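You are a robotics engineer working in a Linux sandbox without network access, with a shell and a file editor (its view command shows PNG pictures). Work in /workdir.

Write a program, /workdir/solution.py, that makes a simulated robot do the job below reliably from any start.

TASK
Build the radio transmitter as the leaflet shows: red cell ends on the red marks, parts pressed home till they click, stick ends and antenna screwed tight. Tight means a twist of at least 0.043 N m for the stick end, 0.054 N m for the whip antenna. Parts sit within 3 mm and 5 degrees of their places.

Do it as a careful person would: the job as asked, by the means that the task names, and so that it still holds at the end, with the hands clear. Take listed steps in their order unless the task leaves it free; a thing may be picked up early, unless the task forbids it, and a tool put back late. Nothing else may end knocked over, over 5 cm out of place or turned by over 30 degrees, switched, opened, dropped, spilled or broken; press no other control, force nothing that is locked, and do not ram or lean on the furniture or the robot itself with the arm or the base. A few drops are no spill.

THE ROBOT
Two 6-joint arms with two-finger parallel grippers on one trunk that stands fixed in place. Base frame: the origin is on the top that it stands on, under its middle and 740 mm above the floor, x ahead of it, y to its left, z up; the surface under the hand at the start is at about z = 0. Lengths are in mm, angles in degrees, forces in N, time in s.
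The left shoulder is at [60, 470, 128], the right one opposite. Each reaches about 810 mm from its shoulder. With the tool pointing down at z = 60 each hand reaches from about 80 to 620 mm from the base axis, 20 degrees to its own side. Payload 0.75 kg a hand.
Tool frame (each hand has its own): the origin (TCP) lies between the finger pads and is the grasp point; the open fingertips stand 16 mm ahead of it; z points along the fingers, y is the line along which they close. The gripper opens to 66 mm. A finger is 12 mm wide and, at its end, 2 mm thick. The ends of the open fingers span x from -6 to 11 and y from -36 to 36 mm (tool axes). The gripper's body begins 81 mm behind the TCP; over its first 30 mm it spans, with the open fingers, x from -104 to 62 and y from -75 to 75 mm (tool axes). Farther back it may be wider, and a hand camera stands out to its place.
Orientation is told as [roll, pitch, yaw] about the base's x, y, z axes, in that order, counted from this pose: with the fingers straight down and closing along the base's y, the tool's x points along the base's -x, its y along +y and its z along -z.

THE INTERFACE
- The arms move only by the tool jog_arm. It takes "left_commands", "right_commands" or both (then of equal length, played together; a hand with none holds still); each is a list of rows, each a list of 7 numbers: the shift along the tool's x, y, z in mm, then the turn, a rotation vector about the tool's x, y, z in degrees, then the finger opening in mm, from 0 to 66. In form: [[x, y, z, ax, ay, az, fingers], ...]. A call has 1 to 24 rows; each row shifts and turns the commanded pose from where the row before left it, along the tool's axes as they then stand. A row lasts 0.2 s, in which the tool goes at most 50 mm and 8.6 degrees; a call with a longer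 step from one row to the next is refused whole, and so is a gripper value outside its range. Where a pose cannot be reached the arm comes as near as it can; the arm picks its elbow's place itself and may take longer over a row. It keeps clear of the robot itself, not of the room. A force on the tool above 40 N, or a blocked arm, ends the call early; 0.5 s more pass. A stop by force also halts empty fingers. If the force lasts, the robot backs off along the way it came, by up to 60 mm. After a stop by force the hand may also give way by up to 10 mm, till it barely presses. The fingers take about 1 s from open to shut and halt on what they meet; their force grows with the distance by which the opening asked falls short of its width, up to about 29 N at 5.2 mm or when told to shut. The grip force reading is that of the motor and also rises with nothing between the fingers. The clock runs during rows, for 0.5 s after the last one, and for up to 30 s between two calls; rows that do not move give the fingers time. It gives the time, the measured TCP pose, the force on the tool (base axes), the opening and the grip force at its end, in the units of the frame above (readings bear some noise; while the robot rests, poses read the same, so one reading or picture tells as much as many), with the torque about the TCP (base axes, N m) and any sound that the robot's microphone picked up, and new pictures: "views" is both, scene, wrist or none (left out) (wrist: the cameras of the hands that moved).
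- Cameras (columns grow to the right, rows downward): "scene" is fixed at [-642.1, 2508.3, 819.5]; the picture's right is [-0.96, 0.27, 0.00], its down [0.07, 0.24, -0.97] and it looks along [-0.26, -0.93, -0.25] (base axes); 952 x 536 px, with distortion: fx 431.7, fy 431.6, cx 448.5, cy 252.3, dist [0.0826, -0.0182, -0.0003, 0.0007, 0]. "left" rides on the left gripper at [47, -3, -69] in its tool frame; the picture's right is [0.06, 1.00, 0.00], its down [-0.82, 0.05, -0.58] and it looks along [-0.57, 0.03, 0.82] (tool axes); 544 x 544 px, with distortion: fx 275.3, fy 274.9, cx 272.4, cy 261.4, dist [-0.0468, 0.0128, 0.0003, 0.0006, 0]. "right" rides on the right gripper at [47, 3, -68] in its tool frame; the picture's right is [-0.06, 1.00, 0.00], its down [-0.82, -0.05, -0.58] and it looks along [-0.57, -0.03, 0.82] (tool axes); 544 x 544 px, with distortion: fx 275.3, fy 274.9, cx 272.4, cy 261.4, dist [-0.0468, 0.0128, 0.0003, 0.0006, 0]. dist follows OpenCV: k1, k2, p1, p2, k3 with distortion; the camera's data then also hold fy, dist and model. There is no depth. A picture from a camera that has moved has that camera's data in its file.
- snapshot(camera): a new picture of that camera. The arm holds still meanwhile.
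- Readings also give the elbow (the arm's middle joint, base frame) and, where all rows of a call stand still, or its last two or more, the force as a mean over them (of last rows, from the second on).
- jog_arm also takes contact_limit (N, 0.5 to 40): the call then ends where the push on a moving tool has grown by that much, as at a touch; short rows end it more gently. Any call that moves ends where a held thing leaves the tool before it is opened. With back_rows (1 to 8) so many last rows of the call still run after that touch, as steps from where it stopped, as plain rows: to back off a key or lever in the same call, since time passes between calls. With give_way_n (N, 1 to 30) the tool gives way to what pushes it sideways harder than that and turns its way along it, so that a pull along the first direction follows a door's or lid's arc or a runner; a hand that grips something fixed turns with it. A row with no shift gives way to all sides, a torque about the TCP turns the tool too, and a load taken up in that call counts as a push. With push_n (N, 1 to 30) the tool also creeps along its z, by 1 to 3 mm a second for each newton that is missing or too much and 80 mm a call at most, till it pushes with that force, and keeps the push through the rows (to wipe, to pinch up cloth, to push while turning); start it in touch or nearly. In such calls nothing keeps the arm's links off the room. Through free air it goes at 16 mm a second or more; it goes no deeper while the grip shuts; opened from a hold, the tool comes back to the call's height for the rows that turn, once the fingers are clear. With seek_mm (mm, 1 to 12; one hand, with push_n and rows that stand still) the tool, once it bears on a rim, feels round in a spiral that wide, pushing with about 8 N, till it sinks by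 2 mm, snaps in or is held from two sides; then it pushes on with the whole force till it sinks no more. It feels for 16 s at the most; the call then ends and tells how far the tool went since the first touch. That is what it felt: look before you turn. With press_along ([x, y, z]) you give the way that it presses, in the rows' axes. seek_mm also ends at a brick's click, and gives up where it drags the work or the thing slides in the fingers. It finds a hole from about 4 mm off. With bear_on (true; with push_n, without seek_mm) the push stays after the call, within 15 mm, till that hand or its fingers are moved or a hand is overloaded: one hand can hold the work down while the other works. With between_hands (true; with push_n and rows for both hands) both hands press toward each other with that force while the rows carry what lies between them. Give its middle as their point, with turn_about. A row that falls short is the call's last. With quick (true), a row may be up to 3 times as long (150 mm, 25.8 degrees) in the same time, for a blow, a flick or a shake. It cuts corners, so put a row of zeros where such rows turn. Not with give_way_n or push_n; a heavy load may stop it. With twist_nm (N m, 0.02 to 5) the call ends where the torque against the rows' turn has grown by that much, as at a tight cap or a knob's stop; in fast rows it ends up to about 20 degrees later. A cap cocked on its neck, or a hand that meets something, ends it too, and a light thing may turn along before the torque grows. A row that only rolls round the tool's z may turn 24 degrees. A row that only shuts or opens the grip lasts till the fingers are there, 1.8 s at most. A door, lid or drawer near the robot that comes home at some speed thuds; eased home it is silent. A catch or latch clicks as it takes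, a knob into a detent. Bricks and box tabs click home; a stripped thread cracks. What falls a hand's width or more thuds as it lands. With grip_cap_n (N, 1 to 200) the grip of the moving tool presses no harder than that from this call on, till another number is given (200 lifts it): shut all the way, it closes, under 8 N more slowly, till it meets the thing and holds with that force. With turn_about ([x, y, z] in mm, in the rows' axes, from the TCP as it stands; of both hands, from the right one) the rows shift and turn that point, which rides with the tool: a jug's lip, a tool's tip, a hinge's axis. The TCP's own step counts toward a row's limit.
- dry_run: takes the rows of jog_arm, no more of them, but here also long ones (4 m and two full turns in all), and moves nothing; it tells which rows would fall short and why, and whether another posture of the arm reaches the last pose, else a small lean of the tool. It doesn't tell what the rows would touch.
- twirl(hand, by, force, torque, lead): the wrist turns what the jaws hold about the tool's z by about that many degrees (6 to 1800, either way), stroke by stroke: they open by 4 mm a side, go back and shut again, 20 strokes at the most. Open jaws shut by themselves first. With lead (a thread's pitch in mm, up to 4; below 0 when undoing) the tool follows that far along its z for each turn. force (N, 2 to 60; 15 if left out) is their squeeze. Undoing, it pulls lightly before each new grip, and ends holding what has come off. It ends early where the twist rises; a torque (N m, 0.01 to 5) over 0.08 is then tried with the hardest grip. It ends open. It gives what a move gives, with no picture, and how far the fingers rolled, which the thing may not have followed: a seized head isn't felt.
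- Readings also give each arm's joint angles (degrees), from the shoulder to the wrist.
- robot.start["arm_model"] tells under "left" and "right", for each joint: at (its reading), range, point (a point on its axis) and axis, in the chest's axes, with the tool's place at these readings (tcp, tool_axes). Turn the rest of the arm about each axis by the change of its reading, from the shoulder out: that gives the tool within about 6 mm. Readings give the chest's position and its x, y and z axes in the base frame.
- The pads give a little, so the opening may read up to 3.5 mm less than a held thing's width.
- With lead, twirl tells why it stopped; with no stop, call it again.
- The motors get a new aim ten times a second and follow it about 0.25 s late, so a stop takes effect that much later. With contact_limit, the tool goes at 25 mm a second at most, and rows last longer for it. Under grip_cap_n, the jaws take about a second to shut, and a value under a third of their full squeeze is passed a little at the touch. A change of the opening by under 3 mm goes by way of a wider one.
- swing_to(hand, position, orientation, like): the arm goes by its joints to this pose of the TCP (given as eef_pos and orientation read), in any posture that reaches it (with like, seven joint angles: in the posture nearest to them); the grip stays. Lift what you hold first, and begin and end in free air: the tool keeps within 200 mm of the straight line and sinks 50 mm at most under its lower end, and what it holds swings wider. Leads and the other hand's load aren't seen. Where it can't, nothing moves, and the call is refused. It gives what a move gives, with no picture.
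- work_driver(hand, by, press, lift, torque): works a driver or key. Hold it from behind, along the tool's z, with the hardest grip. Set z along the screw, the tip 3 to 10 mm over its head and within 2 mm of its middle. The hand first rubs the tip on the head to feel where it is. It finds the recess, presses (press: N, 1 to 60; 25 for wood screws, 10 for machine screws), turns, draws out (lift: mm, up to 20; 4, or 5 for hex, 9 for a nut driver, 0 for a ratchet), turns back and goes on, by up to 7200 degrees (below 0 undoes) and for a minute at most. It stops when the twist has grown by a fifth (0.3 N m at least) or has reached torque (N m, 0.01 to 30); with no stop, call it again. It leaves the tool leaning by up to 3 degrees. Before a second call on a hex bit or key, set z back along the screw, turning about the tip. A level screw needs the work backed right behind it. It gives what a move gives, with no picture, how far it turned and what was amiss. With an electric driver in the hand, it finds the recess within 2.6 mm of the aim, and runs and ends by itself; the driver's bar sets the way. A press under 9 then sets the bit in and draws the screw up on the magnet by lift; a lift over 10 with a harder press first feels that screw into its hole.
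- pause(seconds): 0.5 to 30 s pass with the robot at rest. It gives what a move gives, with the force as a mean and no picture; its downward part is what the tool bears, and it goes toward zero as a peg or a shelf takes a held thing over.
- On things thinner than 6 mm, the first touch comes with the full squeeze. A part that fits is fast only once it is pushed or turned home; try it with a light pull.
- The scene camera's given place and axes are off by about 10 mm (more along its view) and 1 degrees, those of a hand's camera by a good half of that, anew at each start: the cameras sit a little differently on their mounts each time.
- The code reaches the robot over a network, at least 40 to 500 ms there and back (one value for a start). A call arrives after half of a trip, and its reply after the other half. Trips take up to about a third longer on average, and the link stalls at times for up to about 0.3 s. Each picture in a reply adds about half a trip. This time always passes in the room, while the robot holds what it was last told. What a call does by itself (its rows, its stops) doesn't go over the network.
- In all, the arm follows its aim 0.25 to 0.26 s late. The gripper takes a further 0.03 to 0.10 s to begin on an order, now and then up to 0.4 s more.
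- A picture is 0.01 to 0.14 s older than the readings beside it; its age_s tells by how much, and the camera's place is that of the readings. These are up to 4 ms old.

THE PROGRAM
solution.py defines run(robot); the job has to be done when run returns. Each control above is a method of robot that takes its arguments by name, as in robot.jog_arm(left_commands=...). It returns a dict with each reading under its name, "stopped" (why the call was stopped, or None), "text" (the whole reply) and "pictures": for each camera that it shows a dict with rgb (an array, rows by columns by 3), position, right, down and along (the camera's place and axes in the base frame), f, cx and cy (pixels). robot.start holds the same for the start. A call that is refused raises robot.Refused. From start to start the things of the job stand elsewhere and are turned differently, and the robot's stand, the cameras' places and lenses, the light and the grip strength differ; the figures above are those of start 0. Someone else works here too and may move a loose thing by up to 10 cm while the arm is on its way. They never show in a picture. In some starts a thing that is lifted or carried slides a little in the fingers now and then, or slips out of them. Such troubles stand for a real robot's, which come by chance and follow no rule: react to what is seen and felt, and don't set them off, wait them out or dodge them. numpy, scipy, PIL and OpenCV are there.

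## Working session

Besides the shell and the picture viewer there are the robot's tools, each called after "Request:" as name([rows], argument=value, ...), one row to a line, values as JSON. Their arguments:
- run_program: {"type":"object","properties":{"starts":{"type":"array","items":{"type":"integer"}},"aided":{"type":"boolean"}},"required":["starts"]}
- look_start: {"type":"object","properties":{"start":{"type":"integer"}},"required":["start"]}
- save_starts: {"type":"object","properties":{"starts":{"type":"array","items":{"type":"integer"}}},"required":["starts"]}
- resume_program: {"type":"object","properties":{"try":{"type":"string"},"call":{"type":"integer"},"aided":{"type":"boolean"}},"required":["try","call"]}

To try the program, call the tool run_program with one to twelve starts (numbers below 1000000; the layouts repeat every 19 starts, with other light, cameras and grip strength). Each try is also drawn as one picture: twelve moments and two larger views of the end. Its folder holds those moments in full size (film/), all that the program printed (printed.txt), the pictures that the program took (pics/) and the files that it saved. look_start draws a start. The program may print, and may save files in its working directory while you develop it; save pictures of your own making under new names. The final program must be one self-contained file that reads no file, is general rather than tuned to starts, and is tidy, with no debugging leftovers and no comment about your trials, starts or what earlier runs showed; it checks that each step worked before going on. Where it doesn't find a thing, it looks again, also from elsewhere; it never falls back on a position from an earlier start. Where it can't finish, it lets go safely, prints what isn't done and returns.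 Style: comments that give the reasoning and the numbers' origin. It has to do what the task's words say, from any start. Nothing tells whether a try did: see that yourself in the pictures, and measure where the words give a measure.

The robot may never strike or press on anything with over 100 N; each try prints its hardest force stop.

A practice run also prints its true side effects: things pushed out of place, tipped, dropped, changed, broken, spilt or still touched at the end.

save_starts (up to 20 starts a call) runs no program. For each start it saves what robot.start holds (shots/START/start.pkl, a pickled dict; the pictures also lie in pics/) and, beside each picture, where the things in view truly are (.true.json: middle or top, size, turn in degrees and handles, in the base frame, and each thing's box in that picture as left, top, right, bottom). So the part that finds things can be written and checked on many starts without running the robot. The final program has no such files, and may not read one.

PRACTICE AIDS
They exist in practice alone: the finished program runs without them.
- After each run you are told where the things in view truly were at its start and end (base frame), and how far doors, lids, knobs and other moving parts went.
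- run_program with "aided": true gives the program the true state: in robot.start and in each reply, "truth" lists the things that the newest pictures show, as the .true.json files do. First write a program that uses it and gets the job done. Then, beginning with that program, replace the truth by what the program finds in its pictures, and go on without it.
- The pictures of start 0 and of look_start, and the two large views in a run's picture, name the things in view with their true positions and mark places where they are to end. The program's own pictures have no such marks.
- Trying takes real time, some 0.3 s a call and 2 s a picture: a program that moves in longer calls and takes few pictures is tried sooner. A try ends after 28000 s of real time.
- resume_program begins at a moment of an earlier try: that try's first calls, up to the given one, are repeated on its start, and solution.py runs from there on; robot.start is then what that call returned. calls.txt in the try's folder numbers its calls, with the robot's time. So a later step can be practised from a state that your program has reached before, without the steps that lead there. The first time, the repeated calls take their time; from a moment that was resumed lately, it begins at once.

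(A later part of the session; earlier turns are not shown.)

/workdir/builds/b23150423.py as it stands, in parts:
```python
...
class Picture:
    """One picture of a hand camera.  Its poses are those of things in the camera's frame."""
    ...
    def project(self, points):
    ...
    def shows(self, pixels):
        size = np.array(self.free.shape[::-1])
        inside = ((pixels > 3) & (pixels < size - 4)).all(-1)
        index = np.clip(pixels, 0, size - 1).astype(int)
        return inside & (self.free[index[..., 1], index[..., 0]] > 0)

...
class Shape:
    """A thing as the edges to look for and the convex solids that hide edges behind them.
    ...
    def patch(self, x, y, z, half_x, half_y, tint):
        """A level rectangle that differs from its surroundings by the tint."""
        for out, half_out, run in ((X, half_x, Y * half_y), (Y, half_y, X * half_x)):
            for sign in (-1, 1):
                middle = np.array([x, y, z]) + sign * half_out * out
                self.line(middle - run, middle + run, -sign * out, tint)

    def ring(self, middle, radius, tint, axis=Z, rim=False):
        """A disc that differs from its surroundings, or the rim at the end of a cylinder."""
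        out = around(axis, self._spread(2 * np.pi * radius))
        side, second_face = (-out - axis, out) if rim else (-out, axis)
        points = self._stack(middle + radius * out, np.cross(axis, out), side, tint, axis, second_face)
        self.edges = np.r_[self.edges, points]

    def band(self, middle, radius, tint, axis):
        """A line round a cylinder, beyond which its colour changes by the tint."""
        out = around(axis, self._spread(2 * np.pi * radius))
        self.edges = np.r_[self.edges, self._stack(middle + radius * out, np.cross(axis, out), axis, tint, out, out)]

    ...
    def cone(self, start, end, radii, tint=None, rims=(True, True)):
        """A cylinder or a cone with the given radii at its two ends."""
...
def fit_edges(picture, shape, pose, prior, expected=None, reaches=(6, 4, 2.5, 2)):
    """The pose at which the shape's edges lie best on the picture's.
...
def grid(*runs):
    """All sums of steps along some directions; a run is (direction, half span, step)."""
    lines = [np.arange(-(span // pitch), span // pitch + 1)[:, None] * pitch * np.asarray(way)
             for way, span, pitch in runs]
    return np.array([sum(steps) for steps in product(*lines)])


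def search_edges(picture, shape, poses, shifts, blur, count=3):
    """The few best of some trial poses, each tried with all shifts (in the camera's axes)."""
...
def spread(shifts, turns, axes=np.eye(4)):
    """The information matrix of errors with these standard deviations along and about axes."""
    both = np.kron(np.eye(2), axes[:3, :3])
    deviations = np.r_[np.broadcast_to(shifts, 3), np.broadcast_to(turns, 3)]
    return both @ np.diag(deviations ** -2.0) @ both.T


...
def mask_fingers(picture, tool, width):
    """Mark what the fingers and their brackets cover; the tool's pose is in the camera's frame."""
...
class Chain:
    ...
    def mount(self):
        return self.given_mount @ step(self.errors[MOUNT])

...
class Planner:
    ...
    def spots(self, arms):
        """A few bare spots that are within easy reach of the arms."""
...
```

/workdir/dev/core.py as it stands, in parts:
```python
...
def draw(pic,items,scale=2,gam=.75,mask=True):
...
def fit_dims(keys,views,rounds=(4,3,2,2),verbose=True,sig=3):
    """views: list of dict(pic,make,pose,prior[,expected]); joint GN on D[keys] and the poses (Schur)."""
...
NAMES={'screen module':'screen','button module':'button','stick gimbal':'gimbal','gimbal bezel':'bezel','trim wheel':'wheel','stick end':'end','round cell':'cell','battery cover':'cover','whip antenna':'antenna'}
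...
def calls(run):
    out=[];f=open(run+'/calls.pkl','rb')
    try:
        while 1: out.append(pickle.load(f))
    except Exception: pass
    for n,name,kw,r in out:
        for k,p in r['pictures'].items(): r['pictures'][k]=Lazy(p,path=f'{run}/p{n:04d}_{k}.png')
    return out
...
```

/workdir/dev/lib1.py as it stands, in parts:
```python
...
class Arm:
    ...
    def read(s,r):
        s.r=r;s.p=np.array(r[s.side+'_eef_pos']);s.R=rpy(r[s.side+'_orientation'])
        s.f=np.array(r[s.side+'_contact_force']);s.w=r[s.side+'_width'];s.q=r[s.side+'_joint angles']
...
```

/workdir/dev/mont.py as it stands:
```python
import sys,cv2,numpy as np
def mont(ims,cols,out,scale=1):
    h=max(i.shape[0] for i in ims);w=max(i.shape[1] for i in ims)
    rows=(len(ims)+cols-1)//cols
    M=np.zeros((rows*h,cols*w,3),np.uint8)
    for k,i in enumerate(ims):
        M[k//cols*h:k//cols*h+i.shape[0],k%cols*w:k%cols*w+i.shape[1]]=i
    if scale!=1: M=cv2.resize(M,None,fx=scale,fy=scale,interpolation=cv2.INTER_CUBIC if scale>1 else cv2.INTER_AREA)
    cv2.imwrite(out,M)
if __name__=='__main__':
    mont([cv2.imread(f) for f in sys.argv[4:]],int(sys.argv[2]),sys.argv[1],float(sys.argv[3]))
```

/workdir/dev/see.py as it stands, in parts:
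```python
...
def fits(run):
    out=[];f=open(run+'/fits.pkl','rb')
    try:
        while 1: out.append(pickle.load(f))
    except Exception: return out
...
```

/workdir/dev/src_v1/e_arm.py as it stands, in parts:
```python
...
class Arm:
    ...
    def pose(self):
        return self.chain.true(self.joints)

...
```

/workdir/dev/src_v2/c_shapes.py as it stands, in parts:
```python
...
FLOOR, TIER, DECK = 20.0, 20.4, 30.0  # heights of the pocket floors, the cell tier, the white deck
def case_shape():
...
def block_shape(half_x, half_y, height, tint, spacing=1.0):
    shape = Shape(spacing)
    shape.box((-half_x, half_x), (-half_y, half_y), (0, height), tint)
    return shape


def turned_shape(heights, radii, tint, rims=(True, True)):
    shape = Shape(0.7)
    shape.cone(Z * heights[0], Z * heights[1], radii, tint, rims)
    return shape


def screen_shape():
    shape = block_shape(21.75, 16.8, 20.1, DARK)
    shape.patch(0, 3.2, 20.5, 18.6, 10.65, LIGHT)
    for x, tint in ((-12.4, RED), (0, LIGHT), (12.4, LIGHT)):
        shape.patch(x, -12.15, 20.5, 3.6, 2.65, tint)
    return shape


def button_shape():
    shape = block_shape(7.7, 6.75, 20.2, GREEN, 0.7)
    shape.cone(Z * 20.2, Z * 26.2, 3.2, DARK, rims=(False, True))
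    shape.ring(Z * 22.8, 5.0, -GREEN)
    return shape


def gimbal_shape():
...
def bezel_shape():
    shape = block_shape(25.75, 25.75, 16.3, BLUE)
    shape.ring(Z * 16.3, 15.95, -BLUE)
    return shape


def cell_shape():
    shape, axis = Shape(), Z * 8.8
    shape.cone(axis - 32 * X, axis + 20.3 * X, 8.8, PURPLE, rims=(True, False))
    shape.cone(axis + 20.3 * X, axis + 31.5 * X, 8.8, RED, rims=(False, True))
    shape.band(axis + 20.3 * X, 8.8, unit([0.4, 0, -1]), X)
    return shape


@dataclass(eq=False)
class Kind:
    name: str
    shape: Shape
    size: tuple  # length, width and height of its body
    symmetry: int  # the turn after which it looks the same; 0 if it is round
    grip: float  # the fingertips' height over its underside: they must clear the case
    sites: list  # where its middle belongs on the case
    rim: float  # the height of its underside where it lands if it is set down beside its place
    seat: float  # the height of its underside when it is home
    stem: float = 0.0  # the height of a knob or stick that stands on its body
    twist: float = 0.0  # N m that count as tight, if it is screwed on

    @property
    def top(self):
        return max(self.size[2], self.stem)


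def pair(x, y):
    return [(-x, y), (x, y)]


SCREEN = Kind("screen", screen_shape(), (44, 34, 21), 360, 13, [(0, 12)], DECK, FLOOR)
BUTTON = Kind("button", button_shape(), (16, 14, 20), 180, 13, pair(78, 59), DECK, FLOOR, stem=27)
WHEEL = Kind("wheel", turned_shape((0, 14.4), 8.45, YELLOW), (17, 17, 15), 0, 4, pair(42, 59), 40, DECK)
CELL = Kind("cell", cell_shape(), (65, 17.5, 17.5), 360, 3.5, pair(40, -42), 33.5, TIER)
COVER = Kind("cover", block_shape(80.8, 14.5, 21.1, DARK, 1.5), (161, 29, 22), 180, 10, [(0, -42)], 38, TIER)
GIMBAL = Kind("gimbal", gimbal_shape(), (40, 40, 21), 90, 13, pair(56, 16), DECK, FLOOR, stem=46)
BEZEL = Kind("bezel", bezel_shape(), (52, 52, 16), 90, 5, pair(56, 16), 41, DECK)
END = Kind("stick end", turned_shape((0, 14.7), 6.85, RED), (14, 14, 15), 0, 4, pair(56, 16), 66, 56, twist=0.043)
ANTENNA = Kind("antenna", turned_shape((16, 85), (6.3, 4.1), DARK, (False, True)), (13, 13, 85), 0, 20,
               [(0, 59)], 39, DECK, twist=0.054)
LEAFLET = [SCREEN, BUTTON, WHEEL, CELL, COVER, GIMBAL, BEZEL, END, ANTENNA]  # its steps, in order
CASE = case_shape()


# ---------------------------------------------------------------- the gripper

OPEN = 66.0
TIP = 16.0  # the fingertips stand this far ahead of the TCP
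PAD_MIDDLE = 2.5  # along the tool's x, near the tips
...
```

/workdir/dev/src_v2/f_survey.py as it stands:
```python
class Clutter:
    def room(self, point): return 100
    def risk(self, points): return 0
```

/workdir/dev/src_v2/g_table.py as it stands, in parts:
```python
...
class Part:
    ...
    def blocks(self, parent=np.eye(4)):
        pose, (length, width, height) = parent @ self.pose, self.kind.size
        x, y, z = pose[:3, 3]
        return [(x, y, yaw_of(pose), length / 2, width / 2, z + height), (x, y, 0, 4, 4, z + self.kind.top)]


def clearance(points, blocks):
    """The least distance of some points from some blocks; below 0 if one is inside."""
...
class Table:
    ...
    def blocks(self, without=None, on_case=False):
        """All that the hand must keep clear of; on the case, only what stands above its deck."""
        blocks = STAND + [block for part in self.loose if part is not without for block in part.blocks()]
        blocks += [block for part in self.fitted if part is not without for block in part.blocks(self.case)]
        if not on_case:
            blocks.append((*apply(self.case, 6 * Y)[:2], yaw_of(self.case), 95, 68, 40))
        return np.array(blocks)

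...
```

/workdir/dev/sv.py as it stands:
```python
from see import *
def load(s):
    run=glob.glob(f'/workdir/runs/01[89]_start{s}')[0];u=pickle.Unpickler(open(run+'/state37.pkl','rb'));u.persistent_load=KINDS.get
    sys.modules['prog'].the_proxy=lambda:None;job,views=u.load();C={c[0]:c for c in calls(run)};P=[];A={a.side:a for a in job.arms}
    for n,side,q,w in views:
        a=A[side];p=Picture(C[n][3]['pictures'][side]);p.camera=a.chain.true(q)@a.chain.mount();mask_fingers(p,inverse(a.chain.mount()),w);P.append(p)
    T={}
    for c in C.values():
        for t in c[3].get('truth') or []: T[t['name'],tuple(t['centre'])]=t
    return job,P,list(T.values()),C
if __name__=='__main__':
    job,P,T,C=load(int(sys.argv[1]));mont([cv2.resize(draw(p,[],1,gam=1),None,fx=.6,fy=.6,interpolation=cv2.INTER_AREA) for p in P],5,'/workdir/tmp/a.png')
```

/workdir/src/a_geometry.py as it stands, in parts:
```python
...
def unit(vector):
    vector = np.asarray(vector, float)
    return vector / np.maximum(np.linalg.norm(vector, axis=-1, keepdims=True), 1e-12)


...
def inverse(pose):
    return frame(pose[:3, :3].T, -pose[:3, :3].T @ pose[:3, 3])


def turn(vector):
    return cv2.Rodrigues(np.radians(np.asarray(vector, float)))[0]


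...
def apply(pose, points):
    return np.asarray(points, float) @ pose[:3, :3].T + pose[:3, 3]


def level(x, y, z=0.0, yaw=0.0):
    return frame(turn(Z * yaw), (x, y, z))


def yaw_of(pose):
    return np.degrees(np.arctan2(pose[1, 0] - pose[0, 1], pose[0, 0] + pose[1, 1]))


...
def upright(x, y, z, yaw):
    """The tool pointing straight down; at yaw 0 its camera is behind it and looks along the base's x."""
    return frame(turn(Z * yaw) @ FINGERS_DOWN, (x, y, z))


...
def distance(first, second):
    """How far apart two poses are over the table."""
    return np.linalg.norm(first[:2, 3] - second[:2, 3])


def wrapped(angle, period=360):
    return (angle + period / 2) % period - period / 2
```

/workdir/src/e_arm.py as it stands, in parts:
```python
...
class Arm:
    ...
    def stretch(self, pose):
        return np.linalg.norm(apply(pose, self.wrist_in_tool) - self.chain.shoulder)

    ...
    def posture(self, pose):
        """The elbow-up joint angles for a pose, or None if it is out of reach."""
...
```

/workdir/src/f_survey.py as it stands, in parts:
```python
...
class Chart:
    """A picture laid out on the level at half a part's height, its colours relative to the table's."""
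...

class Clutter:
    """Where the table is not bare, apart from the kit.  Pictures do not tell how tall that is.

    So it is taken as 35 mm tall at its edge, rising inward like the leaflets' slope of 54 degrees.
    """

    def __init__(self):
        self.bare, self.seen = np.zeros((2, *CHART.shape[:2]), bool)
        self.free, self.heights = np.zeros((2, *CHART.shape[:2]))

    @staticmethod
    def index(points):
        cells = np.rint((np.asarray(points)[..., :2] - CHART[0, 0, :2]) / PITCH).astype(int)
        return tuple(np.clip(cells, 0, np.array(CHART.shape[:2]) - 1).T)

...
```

View /workdir/tmp/a.png

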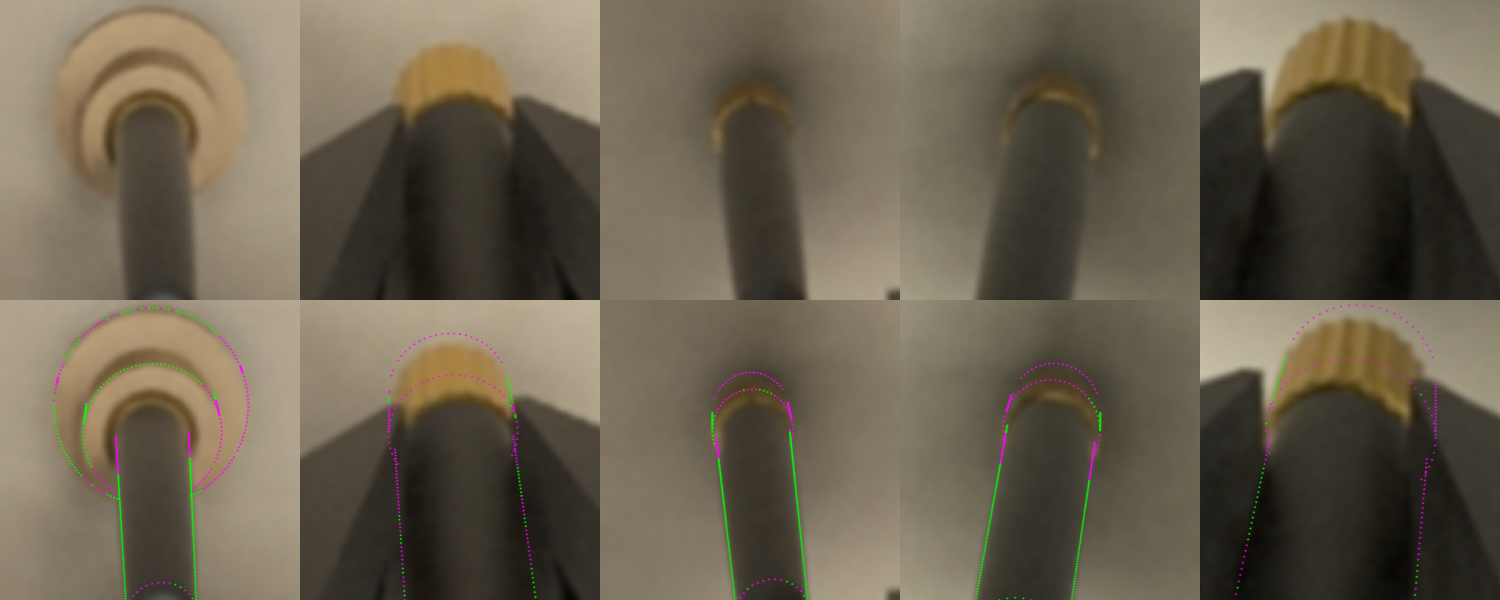

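```bash
cd /workdir/dev; rm -f ../tmp/a.png; cat > t15.py <<'E'
from see import *
import core
run='/workdir/runs/016_start0';C={c[0]:c for c in calls(run)};ims=[]
D=core.D=dict(fr=6.6,fh=14,r0=6.0,r1=4.1,top=85,br=18,cr=12,ch=15,ir=7.5)
def sh(holder):
    s=Shape(.7);s.cone(Z*D['fh'],Z*D['top'],(D['r0'],D['r1']),DARK,(False,True))
    if holder:
        s.cone(Z*-5,Z*0,D['br'],ANY,(True,False));s.cone(Z*0,Z*D['ch'],D['cr']);s.ring(Z*D['ch'],D['cr'],LIGHT);s.ring(Z*D['ch'],D['ir'],DARK)
    else: s.cone(Z*0,Z*D['fh'],D['fr'],YELLOW,(True,False));s.band(Z*D['fh'],D['fr'],unit([-1,-.8,-.2]),Z)
    return s
V=[]
for f in fits(run):
    if f[3]=='antenna' and f[1] in('pick','held') and f[0]<=357:
        n=f[0];side=list(C[n][3]['pictures'])[0];p=Picture(C[n][3]['pictures'][side])
        if f[5] is not None: mask_fingers(p,inverse(f[5]),f[6])
        s=sh(n==331);T=f[4];held=f[1]=='held'
        T=search_edges(p,s,[T],grid((X,3,.5),(Y,3,.5),(Z,3*held,1))@T[:3,:3].T,2)[0]
        V.append(dict(n=n,pic=p,make=lambda n=n:sh(n==331),pose=T,prior=spread((3,3,2 if held else .7),(1,1,.1)),first=f[4],mount=f[5]))
fit_dims(list(D),V,(4,3,3,2,2,2),sig=1.5)
for v in V:
    print(v['n'],'%.2f'%v['fit'].support,gap(v['first'],v['pose']),'' if v['mount'] is None else gap(np.eye(4),v['mount']@v['pose'])[:3])
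    if v['n'] in(331,337,344,346,355):
        p=v['pic'];k=6;im=draw(p,[(v['make'](),v['pose'])],k,mask=False);x,y=(p.project(apply(v['pose'],Z*10))*k).astype(int);ims.append(cv2.resize(im[y-200:y+280,x-240:x+240],(300,300),interpolation=cv2.INTER_AREA))
mont(ims,5,'../tmp/a.png')
E
python t15.py
```

```text
median miss 0.13 support 0.86 fr=6.77(0.09) fh=15.05(0.28) r0=6.79(0.05) r1=4.12(0.04) top=83.61(0.59) br=18.34(0.46) cr=12.02(0.14) ch=14.52(1.23) ir=8.26(0.12)
331 0.82 [-0.    0.72 -0.16  0.04 -0.29  0.  ] 
337 0.81 [-0.74  0.67  0.21  0.18  0.34  0.  ] [-0.26 -0.1  34.7 ]
338 0.83 [-1.2   1.13  0.35  0.37  0.59  0.  ] [-0.27 -0.05 34.46]
344 0.84 [-0.89  1.34 -0.26  0.45  0.29  0.  ] 
346 0.78 [ 0.3  -1.46 -0.26 -0.5   0.02 -0.  ] 
355 0.92 [-0.07 -1.05  0.71 -0.33  0.27 -0.  ] [-1.16  0.16 33.79]
356 0.92 [ 0.12 -1.4   1.37 -0.56  0.12  0.  ] [-0.83  0.14 32.9 ]
357 0.94 [ 0.51 -2.1   1.18 -1.13 -0.18  0.  ] [-0.79  0.14 32.83]
```

View /workdir/tmp/a.png

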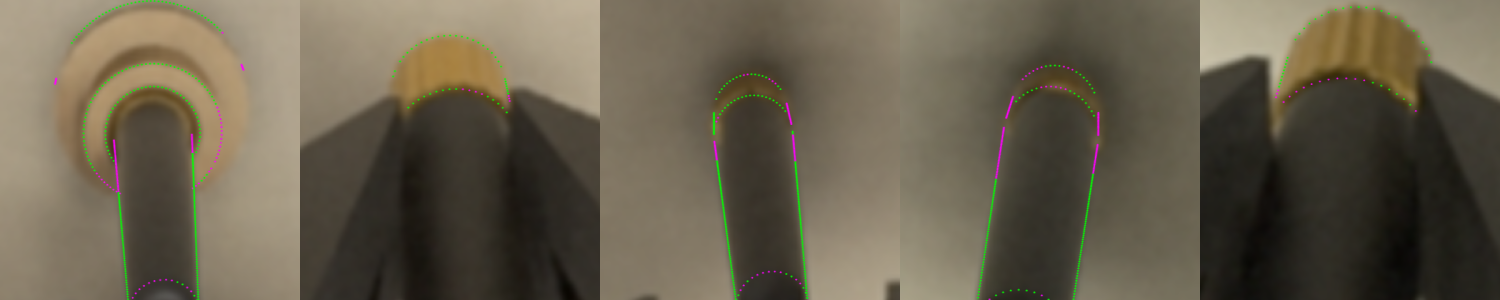

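```bash
cd /workdir; python - <<'E'
p='src/c_shapes.py';s=open(p).read()
s=s.replace('''    shape.cone(axis - 32 * X, axis + 20.3 * X, 8.8, PURPLE, rims=(True, False))
    shape.cone(axis + 20.3 * X, axis + 31.5 * X, 8.8, RED, rims=(False, True))
    shape.band(axis + 20.3 * X, 8.8, unit([0.4, 0, -1]), X)
    return shape
''','''    shape.cone(axis - 32.7 * X, axis + 19.6 * X, 8.8, PURPLE, rims=(True, False))
    shape.cone(axis + 19.6 * X, axis + 30.8 * X, 8.8, RED, rims=(False, True))  # a nub stands out from it
    shape.band(axis + 19.6 * X, 8.8, unit([0.4, 0, -1]), X)
    return shape


def antenna_shape(in_holder=False):
    shape = turned_shape((28, 84), (6.3, 4.1), DARK, rims=(False, True))
    shape.cone(Z * 14.8, Z * 28, 6.3)
    if in_holder:
        shape.cone(Z * -5, Z * 0, 18.2, ANY, rims=(True, False))
        shape.cone(Z * 0, Z * 14.8, 12)
        shape.ring(Z * 14.8, 12, LIGHT)
        shape.ring(Z * 14.8, 8.25, DARK)
    else:
        shape.cone(Z * 0, Z * 14.8, 6.8, YELLOW, rims=(True, False))
        shape.band(Z * 14.8, 6.8, unit([-1, -0.8, -0.2]), Z)
    return shape
''')
a=s.index("@dataclass(eq=False)\nclass Kind");b=s.index("# ---------------------------------------------------------------- the gripper")
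s=s[:a]+'''@dataclass(eq=False)
class Kind:
    name: str
    shape: Shape
    size: tuple  # length, width and height of its body
    symmetry: int  # the turn after which it looks the same; 0 if it is round
    grip: float  # the fingertips' height over its underside: they must clear the case
    sites: list  # where its middle belongs on the case
    # Heights of its underside: where it lands beside its place, below which it is surely in its
    # place, and where it is home (for a screw: where its thread begins).
    rim: float
    gate: float
    seat: float
    stem: float = 0.0  # the height of a knob or stick that stands on its body
    twist: float = 0.0  # N m that count as tight, if it is screwed on

    @property
    def top(self):
        return max(self.size[2], self.stem)


def pair(x, y):
    return [(-x, y), (x, y)]


SCREEN = Kind("screen", screen_shape(), (44, 34, 21), 360, 13, [(0, 12)], DECK, 28.3, FLOOR)
BUTTON = Kind("button", button_shape(), (16, 14, 20), 180, 13, pair(78, 59), DECK, 28, FLOOR, stem=27)
WHEEL = Kind("wheel", turned_shape((0, 14.4), 8.45, YELLOW), (17, 17, 15), 0, 4, pair(42, 59), 40, 36.5, DECK)
CELL = Kind("cell", cell_shape(), (65, 17.5, 17.5), 360, 3.5, pair(40, -42), 33.5, 27.3, TIER)
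COVER = Kind("cover", block_shape(80.8, 14.5, 21.1, DARK, 1.5), (161, 29, 22), 180, 10, [(0, -42)], 38, 30, TIER)
GIMBAL = Kind("gimbal", gimbal_shape(), (40, 40, 21), 90, 13, pair(56, 16), DECK, 27, FLOOR, stem=46)
BEZEL = Kind("bezel", bezel_shape(), (52, 52, 16), 90, 5, pair(56, 16), 41, 36, DECK)
END = Kind("stick end", turned_shape((0, 14.7), 6.85, RED), (14, 14, 15), 0, 4, pair(56, 16), 66, 64.3, 62,
           twist=0.043)
ANTENNA = Kind("antenna", antenna_shape(), (13, 13, 85), 0, 20, [(0, 59)], 39, 36.3, 33, twist=0.054)
LEAFLET = [SCREEN, BUTTON, WHEEL, CELL, COVER, GIMBAL, BEZEL, END, ANTENNA]  # its steps, in order
CASE = case_shape()


@dataclass(eq=False)
class Stance:
    """A way in which a part may be found on the table."""
    kind: Kind
    hue: float  # its colour's direction from the table's, in degrees; None for grey
    shape: Shape = None
    size: tuple = None
    rest: np.ndarray = field(default_factory=frame)  # its pose if it stood at the table's origin

    def __post_init__(self):
        self.shape, self.size = self.shape or self.kind.shape, self.size or self.kind.size


STANCES = [Stance(COVER, None), Stance(BEZEL, -114), Stance(SCREEN, None), Stance(GIMBAL, None), Stance(CELL, -72),
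           Stance(ANTENNA, 50, antenna_shape(in_holder=True), (36, 36, 20), level(0, 0, 5)),
           Stance(WHEEL, 84), Stance(BUTTON, 179), Stance(END, 33), Stance(ANTENNA, 70)]  # the largest first


'''+s[b:]
open(p,'w').write(s)
p='src/f_survey.py';s=open(p).read()
s=s.replace('''

class Clutter:''','''

def on_table(stance, pose):
    """The information that a part stands flat; a cell may lie on something thin."""
    loose = stance.kind is CELL
    return spread((8, 8, 3 if loose else 0.25), (0.1, 3 if loose else 0.1, 10 if stance.kind.symmetry else 0.05),
                  inverse(stance.rest))


def match(picture, stance, spots, span):
    """The best fit of a part near any of some level poses on the table."""
    view = inverse(picture.camera)
    shifts = grid((view[:3, 0], span, 1.5), (view[:3, 1], span, 1.5))
    starts = search_edges(picture, stance.shape, [view @ spot @ stance.rest for spot in spots], shifts, 2.5)
    fits = [fit_edges(picture, stance.shape, start, on_table(stance, start), reaches=(4, 2.5, 2)) for start in starts]
    return max(fits, key=lambda fit: fit.support, default=Fit(view @ spots[0] @ stance.rest))


def sightings(charts, stance):
    """Where colour and edges both speak for a part: scores and poses, the best first."""
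    patches = [(merit, chart.picture, spot) for chart in charts for merit, spot in chart.patches(stance.size, stance.hue, 4)]
    long = stance.size[0] > 2 * stance.size[1]
    yaws = [yaw for yaw in range(-10, (stance.kind.symmetry or 10) - 10, 10) if not long or abs(wrapped(yaw, 180)) <= 10]
    found = []
    for merit, picture, spot in sorted(patches, key=lambda patch: -patch[0])[:16]:
        fit = match(picture, stance, [spot @ level(0, 0, 0, yaw) for yaw in yaws], 7.5)
        found.append((merit * fit.support, picture.camera @ fit.pose))
        found[-1] += (merit, fit.support, fit.votes)  # DEV
    return sorted(found, key=lambda entry: -entry[0])


class Clutter:''')
open(p,'w').write(s)
E
cd dev; cat > t16.py <<'E'
from sv import *
NM=dict(NAMES);NM['stick end']='stick end'
from lay import things
res={}
t0=time.time()
for s in map(int,sys.argv[1:]):
    job,P,T,C=load(s);c=[t for t in T if 'case' in t['name']][0];off=apply(job.table.case,6*Y)[:2]-c['centre'][:2];charts=[Chart(p) for p in P]
    for st in STANCES:
        tr=[t for t in T if NM.get(t['name'])==st.kind.name];F=sightings(charts,st);used=set();r=res.setdefault((st.kind.name,st.hue),([],[]))
        for t in tr:
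            m=[i for i,f in enumerate(F) if np.hypot(*(f[1][:2,3]-off-t['centre'][:2]))<14];used|=set(m)
            if not m: r[0].append((0,s,0,0,0,0,0));continue
            f=F[m[0]];r[0].append((f[0],s,f[2],f[3],len(m),np.hypot(*(f[1][:2,3]-off-t['centre'][:2])),abs(wrapped(yaw_of(f[1])-t['yaw'],st.kind.symmetry)) if st.kind.symmetry else 0))
        r[1].extend((f[0],s,f[2],f[3],*f[1][:2,3].round()) for i,f in enumerate(F) if i not in used)
for k,(a,b) in res.items():
    a=np.array(sorted(a));print(k,'n',len(a),'err max',a[:,5].max().round(1),'yaw',np.sort(a[:,6])[-3:].round(),'\n   true ',*[x[:5] for x in a[:3]],'\n   false',*[np.array(x) for x in sorted(b)[::-1][:3]])
print(time.time()-t0)
E
python t16.py $(seq 19 37) | sed 's/ \+/ /g'
```

```text
('cover', None) n 19 err max 4.2 yaw [1. 1. 1.] 
 true [ 0.87 20. 0.96 0.91 4. ] [ 0.9 35. 0.94 0.96 4. ] [ 0.95 25. 0.95 1. 5. ] 
 false [ 0.74 30. 0.88 0.85 230. -22. ] [ 0.67 25. 0.77 0.87 477. 147. ] [ 0.63 33. 0.71 0.89 211. 78. ]
('bezel', -114) n 38 err max 5.9 yaw [1. 1. 1.] 
 true [ 0.54 36. 0.74 0.73 2. ] [ 0.57 23. 0.71 0.8 3. ] [ 0.58 26. 0.65 0.89 2. ] 
 false [ 0.49 20. 0.76 0.64 145. 8. ] [ 0.15 35. 0.46 0.32 398. 244. ] [ 0.13 29. 0.42 0.32 370. 221. ]
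('screen', None) n 19 err max 8.2 yaw [ 1. 3. 90.] 
 true [ 0.31 31. 0.96 0.32 1. ] [ 0.72 20. 0.97 0.75 2. ] [ 0.86 30. 0.92 0.93 4. ] 
 false [ 0.5 28. 1. 0.5 138. 20. ] [ 0.49 27. 0.98 0.5 145. -58. ] [ 0.48 24. 0.98 0.49 171. 88. ]
('gimbal', None) n 38 err max 6.4 yaw [1. 1. 1.] 
 true [ 0. 26. 0. 0. 0.] [ 0.74 23. 1. 0.74 2. ] [ 0.81 24. 0.89 0.91 3. ] 
 false [ 0.64 29. 0.85 0.76 535. 283. ] [ 0.57 28. 0.95 0.61 500. 267. ] [ 0.52 28. 0.93 0.56 498. 266. ]
('cell', -72) n 38 err max 6.7 yaw [1. 1. 1.] 
 true [ 0.44 26. 0.66 0.68 2. ] [ 0.51 19. 0.72 0.71 3. ] [ 0.51 25. 0.81 0.63 1. ] 
 false [ 0.44 20. 0.59 0.74 197. -124. ] [ 0.43 25. 0.62 0.69 294. -164. ] [ 0.42 36. 0.58 0.73 185. 41. ]
('antenna', 50) n 19 err max 0 yaw [0 0 0] 
 true [ 0 19 0 0 0] [ 0 20 0 0 0] [ 0 21 0 0 0] 
 false [ 0.26 35. 0.51 0.52 443. -353. ] [ 0.26 20. 0.52 0.5 451. -354. ] [ 0.25 19. 0.76 0.33 285. -354. ]
('wheel', 84) n 38 err max 6.9 yaw [0. 0. 0.] 
 true [ 0.91 24. 1. 0.91 2. ] [ 0.94 33. 0.98 0.96 4. ] [ 0.94 37. 0.99 0.95 6. ] 
 false [ 0.45 27. 0.95 0.47 383. 646. ] [ 0.45 35. 0.97 0.46 348. 612. ] [ 0.41 27. 0.97 0.42 359. 608. ]
('button', 179) n 38 err max 8.3 yaw [70. 85. 86.] 
 true [ 0.54 28. 0.7 0.76 3. ] [ 0.56 29. 0.85 0.65 3. ] [ 0.56 32. 0.75 0.74 5. ] 
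 false [ 0.2 20. 0.27 0.75 405. -75. ] [ 0.12 26. 0.58 0.21 300. 626. ] [ 0.12 26. 0.63 0.19 328. 631. ]
('stick end', 33) n 38 err max 10.5 yaw [0. 0. 0.] 
 true [ 0. 25. 0. 0. 0.] [ 0.75 20. 0.87 0.87 1. ] [ 0.8 26. 0.85 0.94 2. ] 
 false [ 0.7 32. 0.82 0.85 334. -134. ] [ 0.6 33. 0.84 0.72 351. -132. ] [ 0.6 36. 0.86 0.7 191. 2. ]
('antenna', 70) n 19 err max 13.6 yaw [0. 0. 0.] 
 true [ 0. 21. 0. 0. 0.] [ 0. 22. 0. 0. 0.] [ 0. 23. 0. 0. 0.] 
 false [ 0.62 28. 0.86 0.71 484. -229. ] [ 0.55 21. 0.83 0.66 480. -174. ] [ 0.54 26. 0.75 0.72 480. -103. ]
421.45646381378174
```

```bash
cd /workdir/dev; rm -f ../tmp/a.png; cat > t17.py <<'E'
from sv import *
from lay import things
NM=dict(NAMES)
allp=[];H=[]
for s in range(19,38):
    job,P,T,C=load(s);allp+=[t['centre'][:2] for t in T if t['name'] in NM]
    if s<25:
        t=[t for t in T if 'antenna' in t['name']][0];c=[t for t in T if 'case' in t['name']][0];off=apply(job.table.case,6*Y)[:2]-c['centre'][:2]
        for p in P[5:]:
            ch=Chart(p);m=(np.linalg.norm(CHART[...,:2]-off-t['centre'][:2],axis=-1)<17)&ch.seen
            if m.sum()>200: v=ch.colour[m&(ch.light>-.5)];H.append((np.degrees(np.arctan2(*np.median(v,0)[::-1])),np.median(np.linalg.norm(v,axis=1))))
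print(np.array(H).T)
ims=[]
for looks in ([(240,68,250),(450,72,250),(450,45,250),(450,15,250),(240,20,250)],[(200,82,280),(420,80,260),(450,48,250),(430,12,250),(190,5,280),(260,45,260)]):
    cov=np.zeros(CHART.shape[:2])
    for a,p in zip(job.arms,(P[0],P[5])):
        side=np.sign(a.chain.shoulder[1])
        for r,b,z in looks:
            x,y,_=a.chain.shoulder+turn(-side*b*Z)@X*r;T=upright(x,y,z,-side*b);p.camera=T@a.chain.mount();print(a.posture(T) is not None,end=' ')
            cov+=ndimage.binary_erosion(Chart(p).seen,iterations=14)
    im=np.dstack([np.clip(cov*70,0,255)]*3).astype(np.uint8)
    for q in allp: i,j=Clutter.index(q);cv2.circle(im,(int(j),int(i)),2,(0,0,255),-1)
    ims.append(np.ascontiguousarray(im[::-1,::-1]))
mont(ims,2,'../tmp/a.png')
E
python t17.py
```

```text
[[  nan 65.56 65.9  67.23 61.83 65.49 64.62 60.97 64.16 65.42 62.6  65.07 65.59 59.67 64.75 63.83   nan 65.74 64.59]
 [  nan  0.16  0.19  0.2   0.16  0.17  0.18  0.17  0.16  0.2   0.17  0.17  0.2   0.16  0.17  0.18   nan  0.18  0.21]]
True True True True True True True True True True True True True True True True True True True True True True 
numpy/_core/fromnumeric.py:3860: RuntimeWarning: Mean of empty slice.
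  return _methods._mean(a, axis=axis, dtype=dtype,
numpy/_core/_methods.py:136: RuntimeWarning: invalid value encountered in divide
  ret = um.true_divide(
numpy/_core/_methods.py:144: RuntimeWarning: invalid value encountered in scalar divide
  ret = ret.dtype.type(ret / rcount)
```

View /workdir/tmp/a.png

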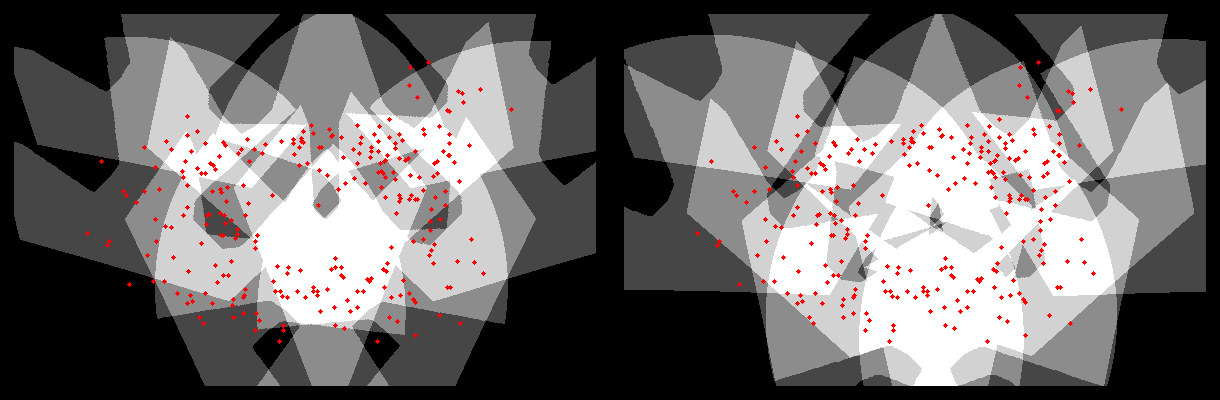

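```bash
cd /workdir/dev; rm -f ../tmp/a.png; cat > t17.py <<'E'
from sv import *
job,P,T,C=load(21);a=job.arms[0];p=P[0]
G=(350,0,9)+grid((X,290,10),(Y,520,10));d=np.minimum(*[np.linalg.norm(G[:,:2]-(60,y),axis=1) for y in(470,-470)])
G=G[(d>150)&(d<690)&(np.hypot(G[:,0],G[:,1])>85)&((G[:,0]<540)|((abs(G[:,1])>130)&(abs(G[:,1])<400)))]
ring=np.array([[0,0,0],[28,0,0],[-28,0,0],[0,28,0],[0,-28,0.]])
def cov(r,b,z):
    x,y,_=a.chain.shoulder+turn(-b*Z)@X*r;T=upright(x,y,z,-b)
    if a.stretch(T)>585 or (np.hypot(x,y)<170): return None
    cam=T@a.chain.given_mount;o=0
    for m in(1,-1):
        q=apply(inverse(cam),(G*(1,m,1))[:,None]+ring);R=np.linalg.norm(q,axis=-1);ok=(p.shows(p.project(q))&(q[...,2]>.55*R)&(cam[2,3]>.57*R)).all(1)
        o=o+ok*np.clip((600-R[:,0])/200,0,1)
    return o
Cv={(r,b):c for r in range(150,480,25) for b in range(-10,101,5) if (c:=cov(r,b,260)) is not None};K=list(Cv);M=np.array([Cv[k] for k in K]);rng=np.random.default_rng(0)
cost=lambda c:(np.maximum(2-c,0)**3).mean(-1)
for n in(6,7):
    best=None
    for t in range(12):
        S=list(rng.choice(len(K),n))
        for it in range(4):
            for i in range(n): S[i]=cost(M[S].sum(0)-M[S[i]]+M).argmin()
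        c=M[S].sum(0)
        if best is None or cost(c)<best[0]: best=cost(c),sorted(K[i] for i in S),np.percentile(c,[0,1,5,25])
    print(best)
E
python t17.py
```

```text
(np.float64(0.010361085486278588), [(175, 40), (200, 15), (200, 80), (325, 25), (450, 15), (475, 55)], array([0.64, 1.42, 1.7 , 2.  ]))
(np.float64(0.0011959530491676207), [(150, 40), (200, 15), (200, 75), (300, 50), (350, 20), (375, 20), (475, 50)], array([1.26, 1.72, 2.  , 2.48]))
```

```bash
cd /workdir; python - <<'E'
p='src/c_shapes.py';s=open(p).read()
s=s.replace('''    hue: float  # its colour's direction from the table's, in degrees; None for grey
''','''    colour: tuple  # direction (degrees) and distance of its colour from the table's; None for grey
''')
a=s.index("STANCES = ");b=s.index("# ---------------------------------------------------------------- the gripper")
s=s[:a]+'''# The largest come first, so that a cell's red end is not taken for a stick end.
STANCES = [Stance(COVER, None), Stance(BEZEL, (-114, 0.66)), Stance(SCREEN, None), Stance(GIMBAL, None),
           Stance(CELL, (-72, 0.46)), Stance(ANTENNA, (64, 0.17), antenna_shape(True), (32, 32, 20), level(0, 0, 5)),
           Stance(WHEEL, (84, 0.62)), Stance(BUTTON, (179, 0.4)), Stance(END, (33, 0.7)), Stance(ANTENNA, (72, 0.3))]


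'''+s[b:]
open(p,'w').write(s)
E
cat > src/f_survey.py <<'E'
# ---------------------------------------------------------------- charts of the table

PITCH = 2.0  # mm between the points of a chart
CHART = np.mgrid[-40:760:PITCH, -600:660:PITCH, 9:10][..., 0].transpose(1, 2, 0)  # at half a part's height
COLOUR_PLANE = unit([[1, -1, 0], [1, 1, -2]])  # log colours without their brightness


def footprint(length, width, yaw, radius):
    """A turned rectangle on a square piece of chart, as the weights of a mean."""
    x, y = np.mgrid[-radius:radius + 1, -radius:radius + 1] * PITCH
    cosine, sine = np.cos(np.radians(yaw)), np.sin(np.radians(yaw))
    return (abs(x * cosine + y * sine) <= length / 2) & (abs(y * cosine - x * sine) <= width / 2)


class Chart:
    """A picture laid out over the table, with its colours told relative to the table's."""

    def __init__(self, picture):
        self.picture = picture
        points = apply(inverse(picture.camera), CHART)
        pixels, ranges = picture.project(points), np.linalg.norm(points, axis=-1)
        # Rays flatter than 35 degrees show things behind one another.
        seen = picture.shows(pixels) & (points[..., 2] > 0.55 * ranges) & (picture.camera[2, 3] > 0.57 * ranges)
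        self.window = ndimage.find_objects(seen.astype(int))[0]
        self.seen = seen[self.window]
        tones = np.log(picture.sample(pixels[self.window]) + BLACK_LEVEL)
        sample = tones[self.seen][::7]
        table = np.median(sample, axis=0)
        for _ in range(3):  # the table's colour is the commonest
            apart = np.linalg.norm((sample - table) @ COLOUR_PLANE.T, axis=1)
            table = np.median(sample[apart <= np.percentile(apart, 40)], axis=0)
        self.colour = (tones - table) @ COLOUR_PLANE.T
        self.strength = np.linalg.norm(self.colour, axis=-1)
        # Shadows darken the table by up to 0.5 and glare pales it by 0.05; grey things differ by 0.15.
        self.covered = np.maximum(ramp(self.strength, 0.06, 0.1), ramp((table - tones).mean(-1), 0.55, 0.75))

    def likeness(self, colour):
        """How far each point has a colour; without one, how far it is grey, black or white."""
        if colour is None:
            return self.covered * ramp(self.strength, 0.35, 0.25) * ramp(self.colour[..., 1], 0.06, 0.02)
        hue, strength = colour
        along, across = np.moveaxis(self.colour @ turn(Z * hue)[:2, :2], -1, 0)
        return ramp((along - 2.5 * abs(across)) / strength, 0.3, 0.5)

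    def patches(self, size, colour, count=4):
        """The likeliest patches of a size and colour with bare table round them: merits and poses."""
        like, radius = self.likeness(colour), int((np.hypot(*size[:2]) / 2 + 22) / PITCH)
        inner, outer = ((image * self.seen).astype(np.float32) for image in (like, (like + self.covered) / 2))
        yaws = range(0, 180, 8 if size[0] > 100 else 15) if size[0] > 1.3 * size[1] else [0]
        merits = []
        for yaw in yaws:
            core, near, far = (footprint(size[0] + more, size[1] + more, yaw, radius) for more in (-2, 12, 28))
            means = [cv2.filter2D(image, -1, area / area.sum(), borderType=cv2.BORDER_CONSTANT)
                     for image, area in ((inner, core), (outer, far & ~near))]
            merits.append(means[0] - means[1])
        best = np.max(merits, axis=0)
        for _ in range(count):
            row, column = np.unravel_index(best.argmax(), best.shape)
            if best[row, column] < 0.3:
                return
            yaw = yaws[np.argmax([merit[row, column] for merit in merits])]
            yield float(best[row, column]), level(*CHART[self.window][row, column, :2], 0, yaw)
            cv2.circle(best, (int(column), int(row)), int((size[1] / 2 + 12) / PITCH), 0, -1)


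class Clutter:
    """Where the table is not bare, apart from the kit.  Pictures do not tell how tall that is.

    So it is taken as 35 mm tall at its edge, rising inward like the leaflets' slope of 54 degrees.
    """

    def __init__(self, charts=(), blocks=()):
        seen, bare = np.zeros((2, *CHART.shape[:2]), bool)
        for chart in charts:  # any picture that shows a point bare settles it; paper differs by 0.07
            seen[chart.window] |= chart.seen
            plain = np.linalg.norm(cv2.blur(chart.colour, (3, 3)), axis=-1) < 0.04
            bare[chart.window] |= chart.seen & plain & (chart.covered < 0.5)
        for x, y, yaw, half_x, half_y, _ in blocks:  # these are known better than by their outline
            local = apply(inverse(level(x, y, 0, yaw)), CHART)
            bare |= (abs(local[..., 0]) < half_x + 10) & (abs(local[..., 1]) < half_y + 10)
        taken = ndimage.binary_closing(ndimage.binary_opening(seen & ~bare, iterations=2), iterations=5)
        depth = PITCH * (ndimage.distance_transform_edt(taken) - ndimage.distance_transform_edt(~taken))
        self.heights = 35 * ramp(depth, -7, 0) + 1.4 * np.maximum(depth, 0)
        self.free = PITCH * ndimage.distance_transform_edt(seen & ~taken)

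    @staticmethod
    def index(points):
        cells = np.rint((np.asarray(points)[..., :2] - CHART[0, 0, :2]) / PITCH).astype(int)
        return tuple(np.clip(cells, 0, np.array(CHART.shape[:2]) - 1).T)

    def room(self, point):
        return self.free[self.index(point)]

    def risk(self, points):
        return (np.clip((self.heights[self.index(points)] - points[:, 2]).max(), 0, 48) / 12) ** 2


E
cat >> src/a_geometry.py <<'E'
def ramp(value, low, high):
    """0 at low, 1 at high, and no further."""
    return np.clip((value - low) / (high - low), 0, 1)


E
python - <<'E'
p='/workdir/src/g_table.py';s=open(p).read()
s=s.replace('''    kind: Kind
    pose: np.ndarray  # in the base frame; in the case's once it is fitted
    votes: float = 0.0  # how well it has been seen
''','''    kind: Kind
    pose: np.ndarray  # in the base frame; in the case's once it is fitted
    stance: Stance = None  # while it is loose
''')
s+='''def match(picture, stance, spots, span):
    """The best fit of a part near any of some level poses on the table."""
    view = inverse(picture.camera)
    shifts = grid((view[:3, 0], span, 1.5), (view[:3, 1], span, 1.5))
    starts = search_edges(picture, stance.shape, [view @ spot @ stance.rest for spot in spots], shifts, 2.5)
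    loose = stance.kind is CELL  # it may have rolled onto something thin; all else stands flat
    prior = spread((8, 8, 3 if loose else 0.25), (0.1, 3 if loose else 0.1, 10 if stance.kind.symmetry else 0.05),
                   inverse(stance.rest))
    return max((fit_edges(picture, stance.shape, start, prior, reaches=(4, 2.5, 2)) for start in starts),
               key=lambda fit: fit.support, default=Fit(view @ spots[0] @ stance.rest))


def find_parts(charts, kinds, blocks):
    """Parts of these kinds, for which both colour and edges speak, outside the blocks."""
    def vacant(pose, others):
        return clearance(pose[None, :3, 3], [*blocks, *(block for part in others for block in part.blocks())]) > 4

    parts = []
    for stance in STANCES:
        kind, sightings = stance.kind, []
        missing = kinds.count(kind) - sum(part.kind is kind for part in parts)
        patches = [(merit, chart.picture, spot) for chart in charts if missing
                   for merit, spot in chart.patches(stance.size, stance.colour) if vacant(spot, parts)]
        slim = stance.size[0] > 2 * stance.size[1]  # then the patch tells the yaw but for half a turn
        yaws = [yaw for yaw in range(0, kind.symmetry or 10, 10) if not slim or abs(wrapped(yaw, 180)) <= 10]
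        for merit, picture, spot in sorted(patches, key=lambda patch: -patch[0])[:16]:
            if vacant(spot, [part for score, part in sightings if score > 0.8]):
                fit = match(picture, stance, [spot @ level(0, 0, 0, yaw) for yaw in yaws], 7.5)
                if fit.support > 0.6:
                    sightings.append((merit * fit.support, Part(kind, picture.camera @ fit.pose, stance)))
        for score, part in sorted(sightings, key=lambda sighting: -sighting[0]):
            if missing and score > 0.35 and vacant(part.pose, parts):
                parts.append(part)
                part.score = score  # DEV
                missing -= 1
    return parts


def find_case(picture, shape):
    """The case's pose in the base frame, or None.  The camera's pose may be off by some degrees."""
    view, best = inverse(picture.camera), Fit(np.eye(4))
    shifts = grid((view[:3, 0], 28, 4), (view[:3, 1], 28, 4), (view[:3, 2], 20, 20))
    for _, spot in Chart(picture).patches((190, 136), None, 3):
        trials = [view @ spot @ level(0, 0, 0, half + yaw) for half in (0, 180) for yaw in range(-8, 9, 4)]
        for start in search_edges(picture, shape, trials, shifts, 4, 2):
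            fit = fit_edges(picture, shape, start, spread(30, 6), reaches=(10, 6, 4, 2))
            best = fit if fit.votes > best.votes else best
    say('   find case', best.support, best.votes)  # DEV
    seen = picture.camera @ best.pose
    return level(*seen[:2, 3], 0, yaw_of(seen)) if best.support > 0.6 and best.votes > 100 else None


'''
open(p,'w').write(s)
E
cd dev; rm -f ../tmp/a.png; cat > t16.py <<'E'
from sv import *
import core
core.say=lambda *a:LOG.append(a[1:])
NM=dict(NAMES);NM['stick end']='stick end';ims=[]
for s in map(int,sys.argv[1:]):
    t0=time.time();job,P,T,C=load(s);c=[t for t in T if 'case' in t['name']][0];off=apply(job.table.case,6*Y)[:2]-c['centre'][:2];charts=[Chart(p) for p in P];tb=job.table
    parts=find_parts(charts,[k for k in LEAFLET for _ in k.sites],tb.blocks());o=[]
    for p in parts:
        t=min((t for t in T if NM.get(t['name'])==p.kind.name),key=lambda t:np.hypot(*(p.pose[:2,3]-off-t['centre'][:2])));d=np.hypot(*(p.pose[:2,3]-off-t['centre'][:2]));y=abs(wrapped(yaw_of(p.pose)-t['yaw'],p.kind.symmetry or 1))
        if d>8 or y>8 or p.score<.55: o.append('%s d%.0f y%.0f s%.2f'%(p.kind.name,d,y,p.score))
    t1=time.time()-t0;tb.loose=parts;cl=Clutter(charts,tb.blocks());ims.append(cv2.resize(np.dstack([np.clip(cl.free*3,0,120),np.clip(cl.heights*2.5,0,255),(cl.heights>30)*150]).astype(np.uint8)[::-1,::-1],None,fx=.5,fy=.5,interpolation=cv2.INTER_AREA))
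    LOG=[];cs=[]
    for i in(1,2,6,7):
        a=job.arms[i//5];p=P[i];p.camera=p.read_pose;f=find_case(p,CASE);cs.append('-' if f is None else '%.0f/%.0f'%(distance(f,tb.case),wrapped(yaw_of(f)-yaw_of(tb.case))))
    print(s,'%.0fs'%t1,len(parts),o,cs,np.array(LOG)[:,0],np.array(LOG)[:,1].round())
mont(ims,5,'../tmp/a.png')
E
python t16.py $(seq 19 37) | sed 's/ \+/ /g'
```

```text
19 11s 15 ['bezel d1 y0 s0.54', 'cell d1 y0 s0.50'] ['5/-5', '14/-5', '14/-1', '9/-1'] [0.99 0.99 1. 0.99] [291. 300. 232. 178.]
20 12s 15 ['bezel d4 y0 s0.52', 'screen d8 y1 s0.68', 'button d8 y3 s0.75', 'stick end d128 y0 s0.50'] ['5/2', '14/2', '21/-3', '5/-3'] [1. 0.97 1. 0.99] [283. 254. 270. 245.]
21 12s 15 ['bezel d1 y0 s0.53', 'bezel d2 y0 s0.49'] ['21/-4', '10/-4', '14/-2', '-'] [1. 1. 0.99 0.21] [287. 291. 220. 50.]
22 10s 15 ['bezel d3 y0 s0.51'] ['-', '13/0', '-', '18/-3'] [0.21 0.98 0.31 0.98] [ 57. 254. 72. 175.]
23 11s 15 ['bezel d1 y0 s0.54'] ['23/2', '29/2', '7/-0', '-'] [1. 0.99 0.97 0.27] [292. 286. 177. 53.]
24 11s 15 ['bezel d1 y0 s0.52', 'bezel d4 y1 s0.51', 'button d1 y19 s0.62'] ['22/2', '15/2', '22/2', '30/2'] [1. 0.99 0.99 0.97] [313. 281. 235. 148.]
25 10s 15 ['bezel d2 y1 s0.53', 'bezel d1 y0 s0.49', 'cell d2 y0 s0.52', 'stick end d332 y0 s0.47'] ['20/1', '20/1', '12/-1', '6/-1'] [1. 0.99 0.99 0.96] [317. 291. 220. 109.]
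26 11s 15 ['bezel d2 y1 s0.50', 'gimbal d561 y35 s0.38', 'cell d3 y1 s0.45', 'button d2 y88 s0.69'] ['-', '4/-1', '-', '-'] [0.12 0.99 0.21 0.39] [ 42. 276. 44. 71.]
27 9s 15 [] ['10/2', '6/2', '-', '-'] [1. 0.99 0.23 0.95] [304. 280. 54. 88.]
28 11s 15 ['button d2 y86 s0.68', 'button d3 y7 s0.54'] ['-', '23/5', '4/2', '10/2'] [0.24 0.99 0.99 0.98] [ 57. 200. 224. 232.]
29 9s 15 ['bezel d0 y0 s0.55', 'bezel d1 y0 s0.52', 'button d1 y70 s0.59'] ['-', '20/-3', '14/0', '13/0'] [0.2 0.99 0.99 0.98] [ 55. 266. 220. 170.]
30 8s 15 ['bezel d1 y1 s0.52', 'button d3 y84 s0.62'] ['39/1', '35/1', '-', '19/-2'] [0.99 1. 0.19 1. ] [270. 264. 59. 197.]
31 8s 14 ['bezel d3 y1 s0.53', 'button d3 y21 s0.67', 'button d2 y9 s0.67'] ['24/1', '20/1', '6/-1', '-'] [1. 0.99 0.97 0.97] [335. 366. 200. 89.]
32 8s 15 [] ['-', '9/1', '15/-0', '17/-0'] [0.17 0.98 1. 1. ] [ 56. 215. 204. 170.]
33 7s 15 ['stick end d10 y0 s0.80'] ['15/4', '26/4', '19/1', '-'] [1. 1. 0.98 0.43] [282. 264. 142. 84.]
34 8s 15 [] ['15/0', '16/-0', '8/-1', '-'] [0.99 0.99 0.98 0.33] [376. 280. 309. 53.]
35 7s 15 ['bezel d3 y0 s0.55'] ['22/-2', '-', '4/0', '-'] [0.99 0.21 0.99 0.19] [335. 55. 299. 33.]
36 7s 15 ['bezel d2 y0 s0.41'] ['35/3', '25/3', '15/1', '16/1'] [0.99 0.99 1. 1. ] [207. 184. 241. 215.]
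37 8s 15 ['cell d1 y0 s0.54'] ['9/0', '10/0', '27/0', '27/0'] [0.99 1. 0.99 1. ] [259. 288. 267. 324.]
```

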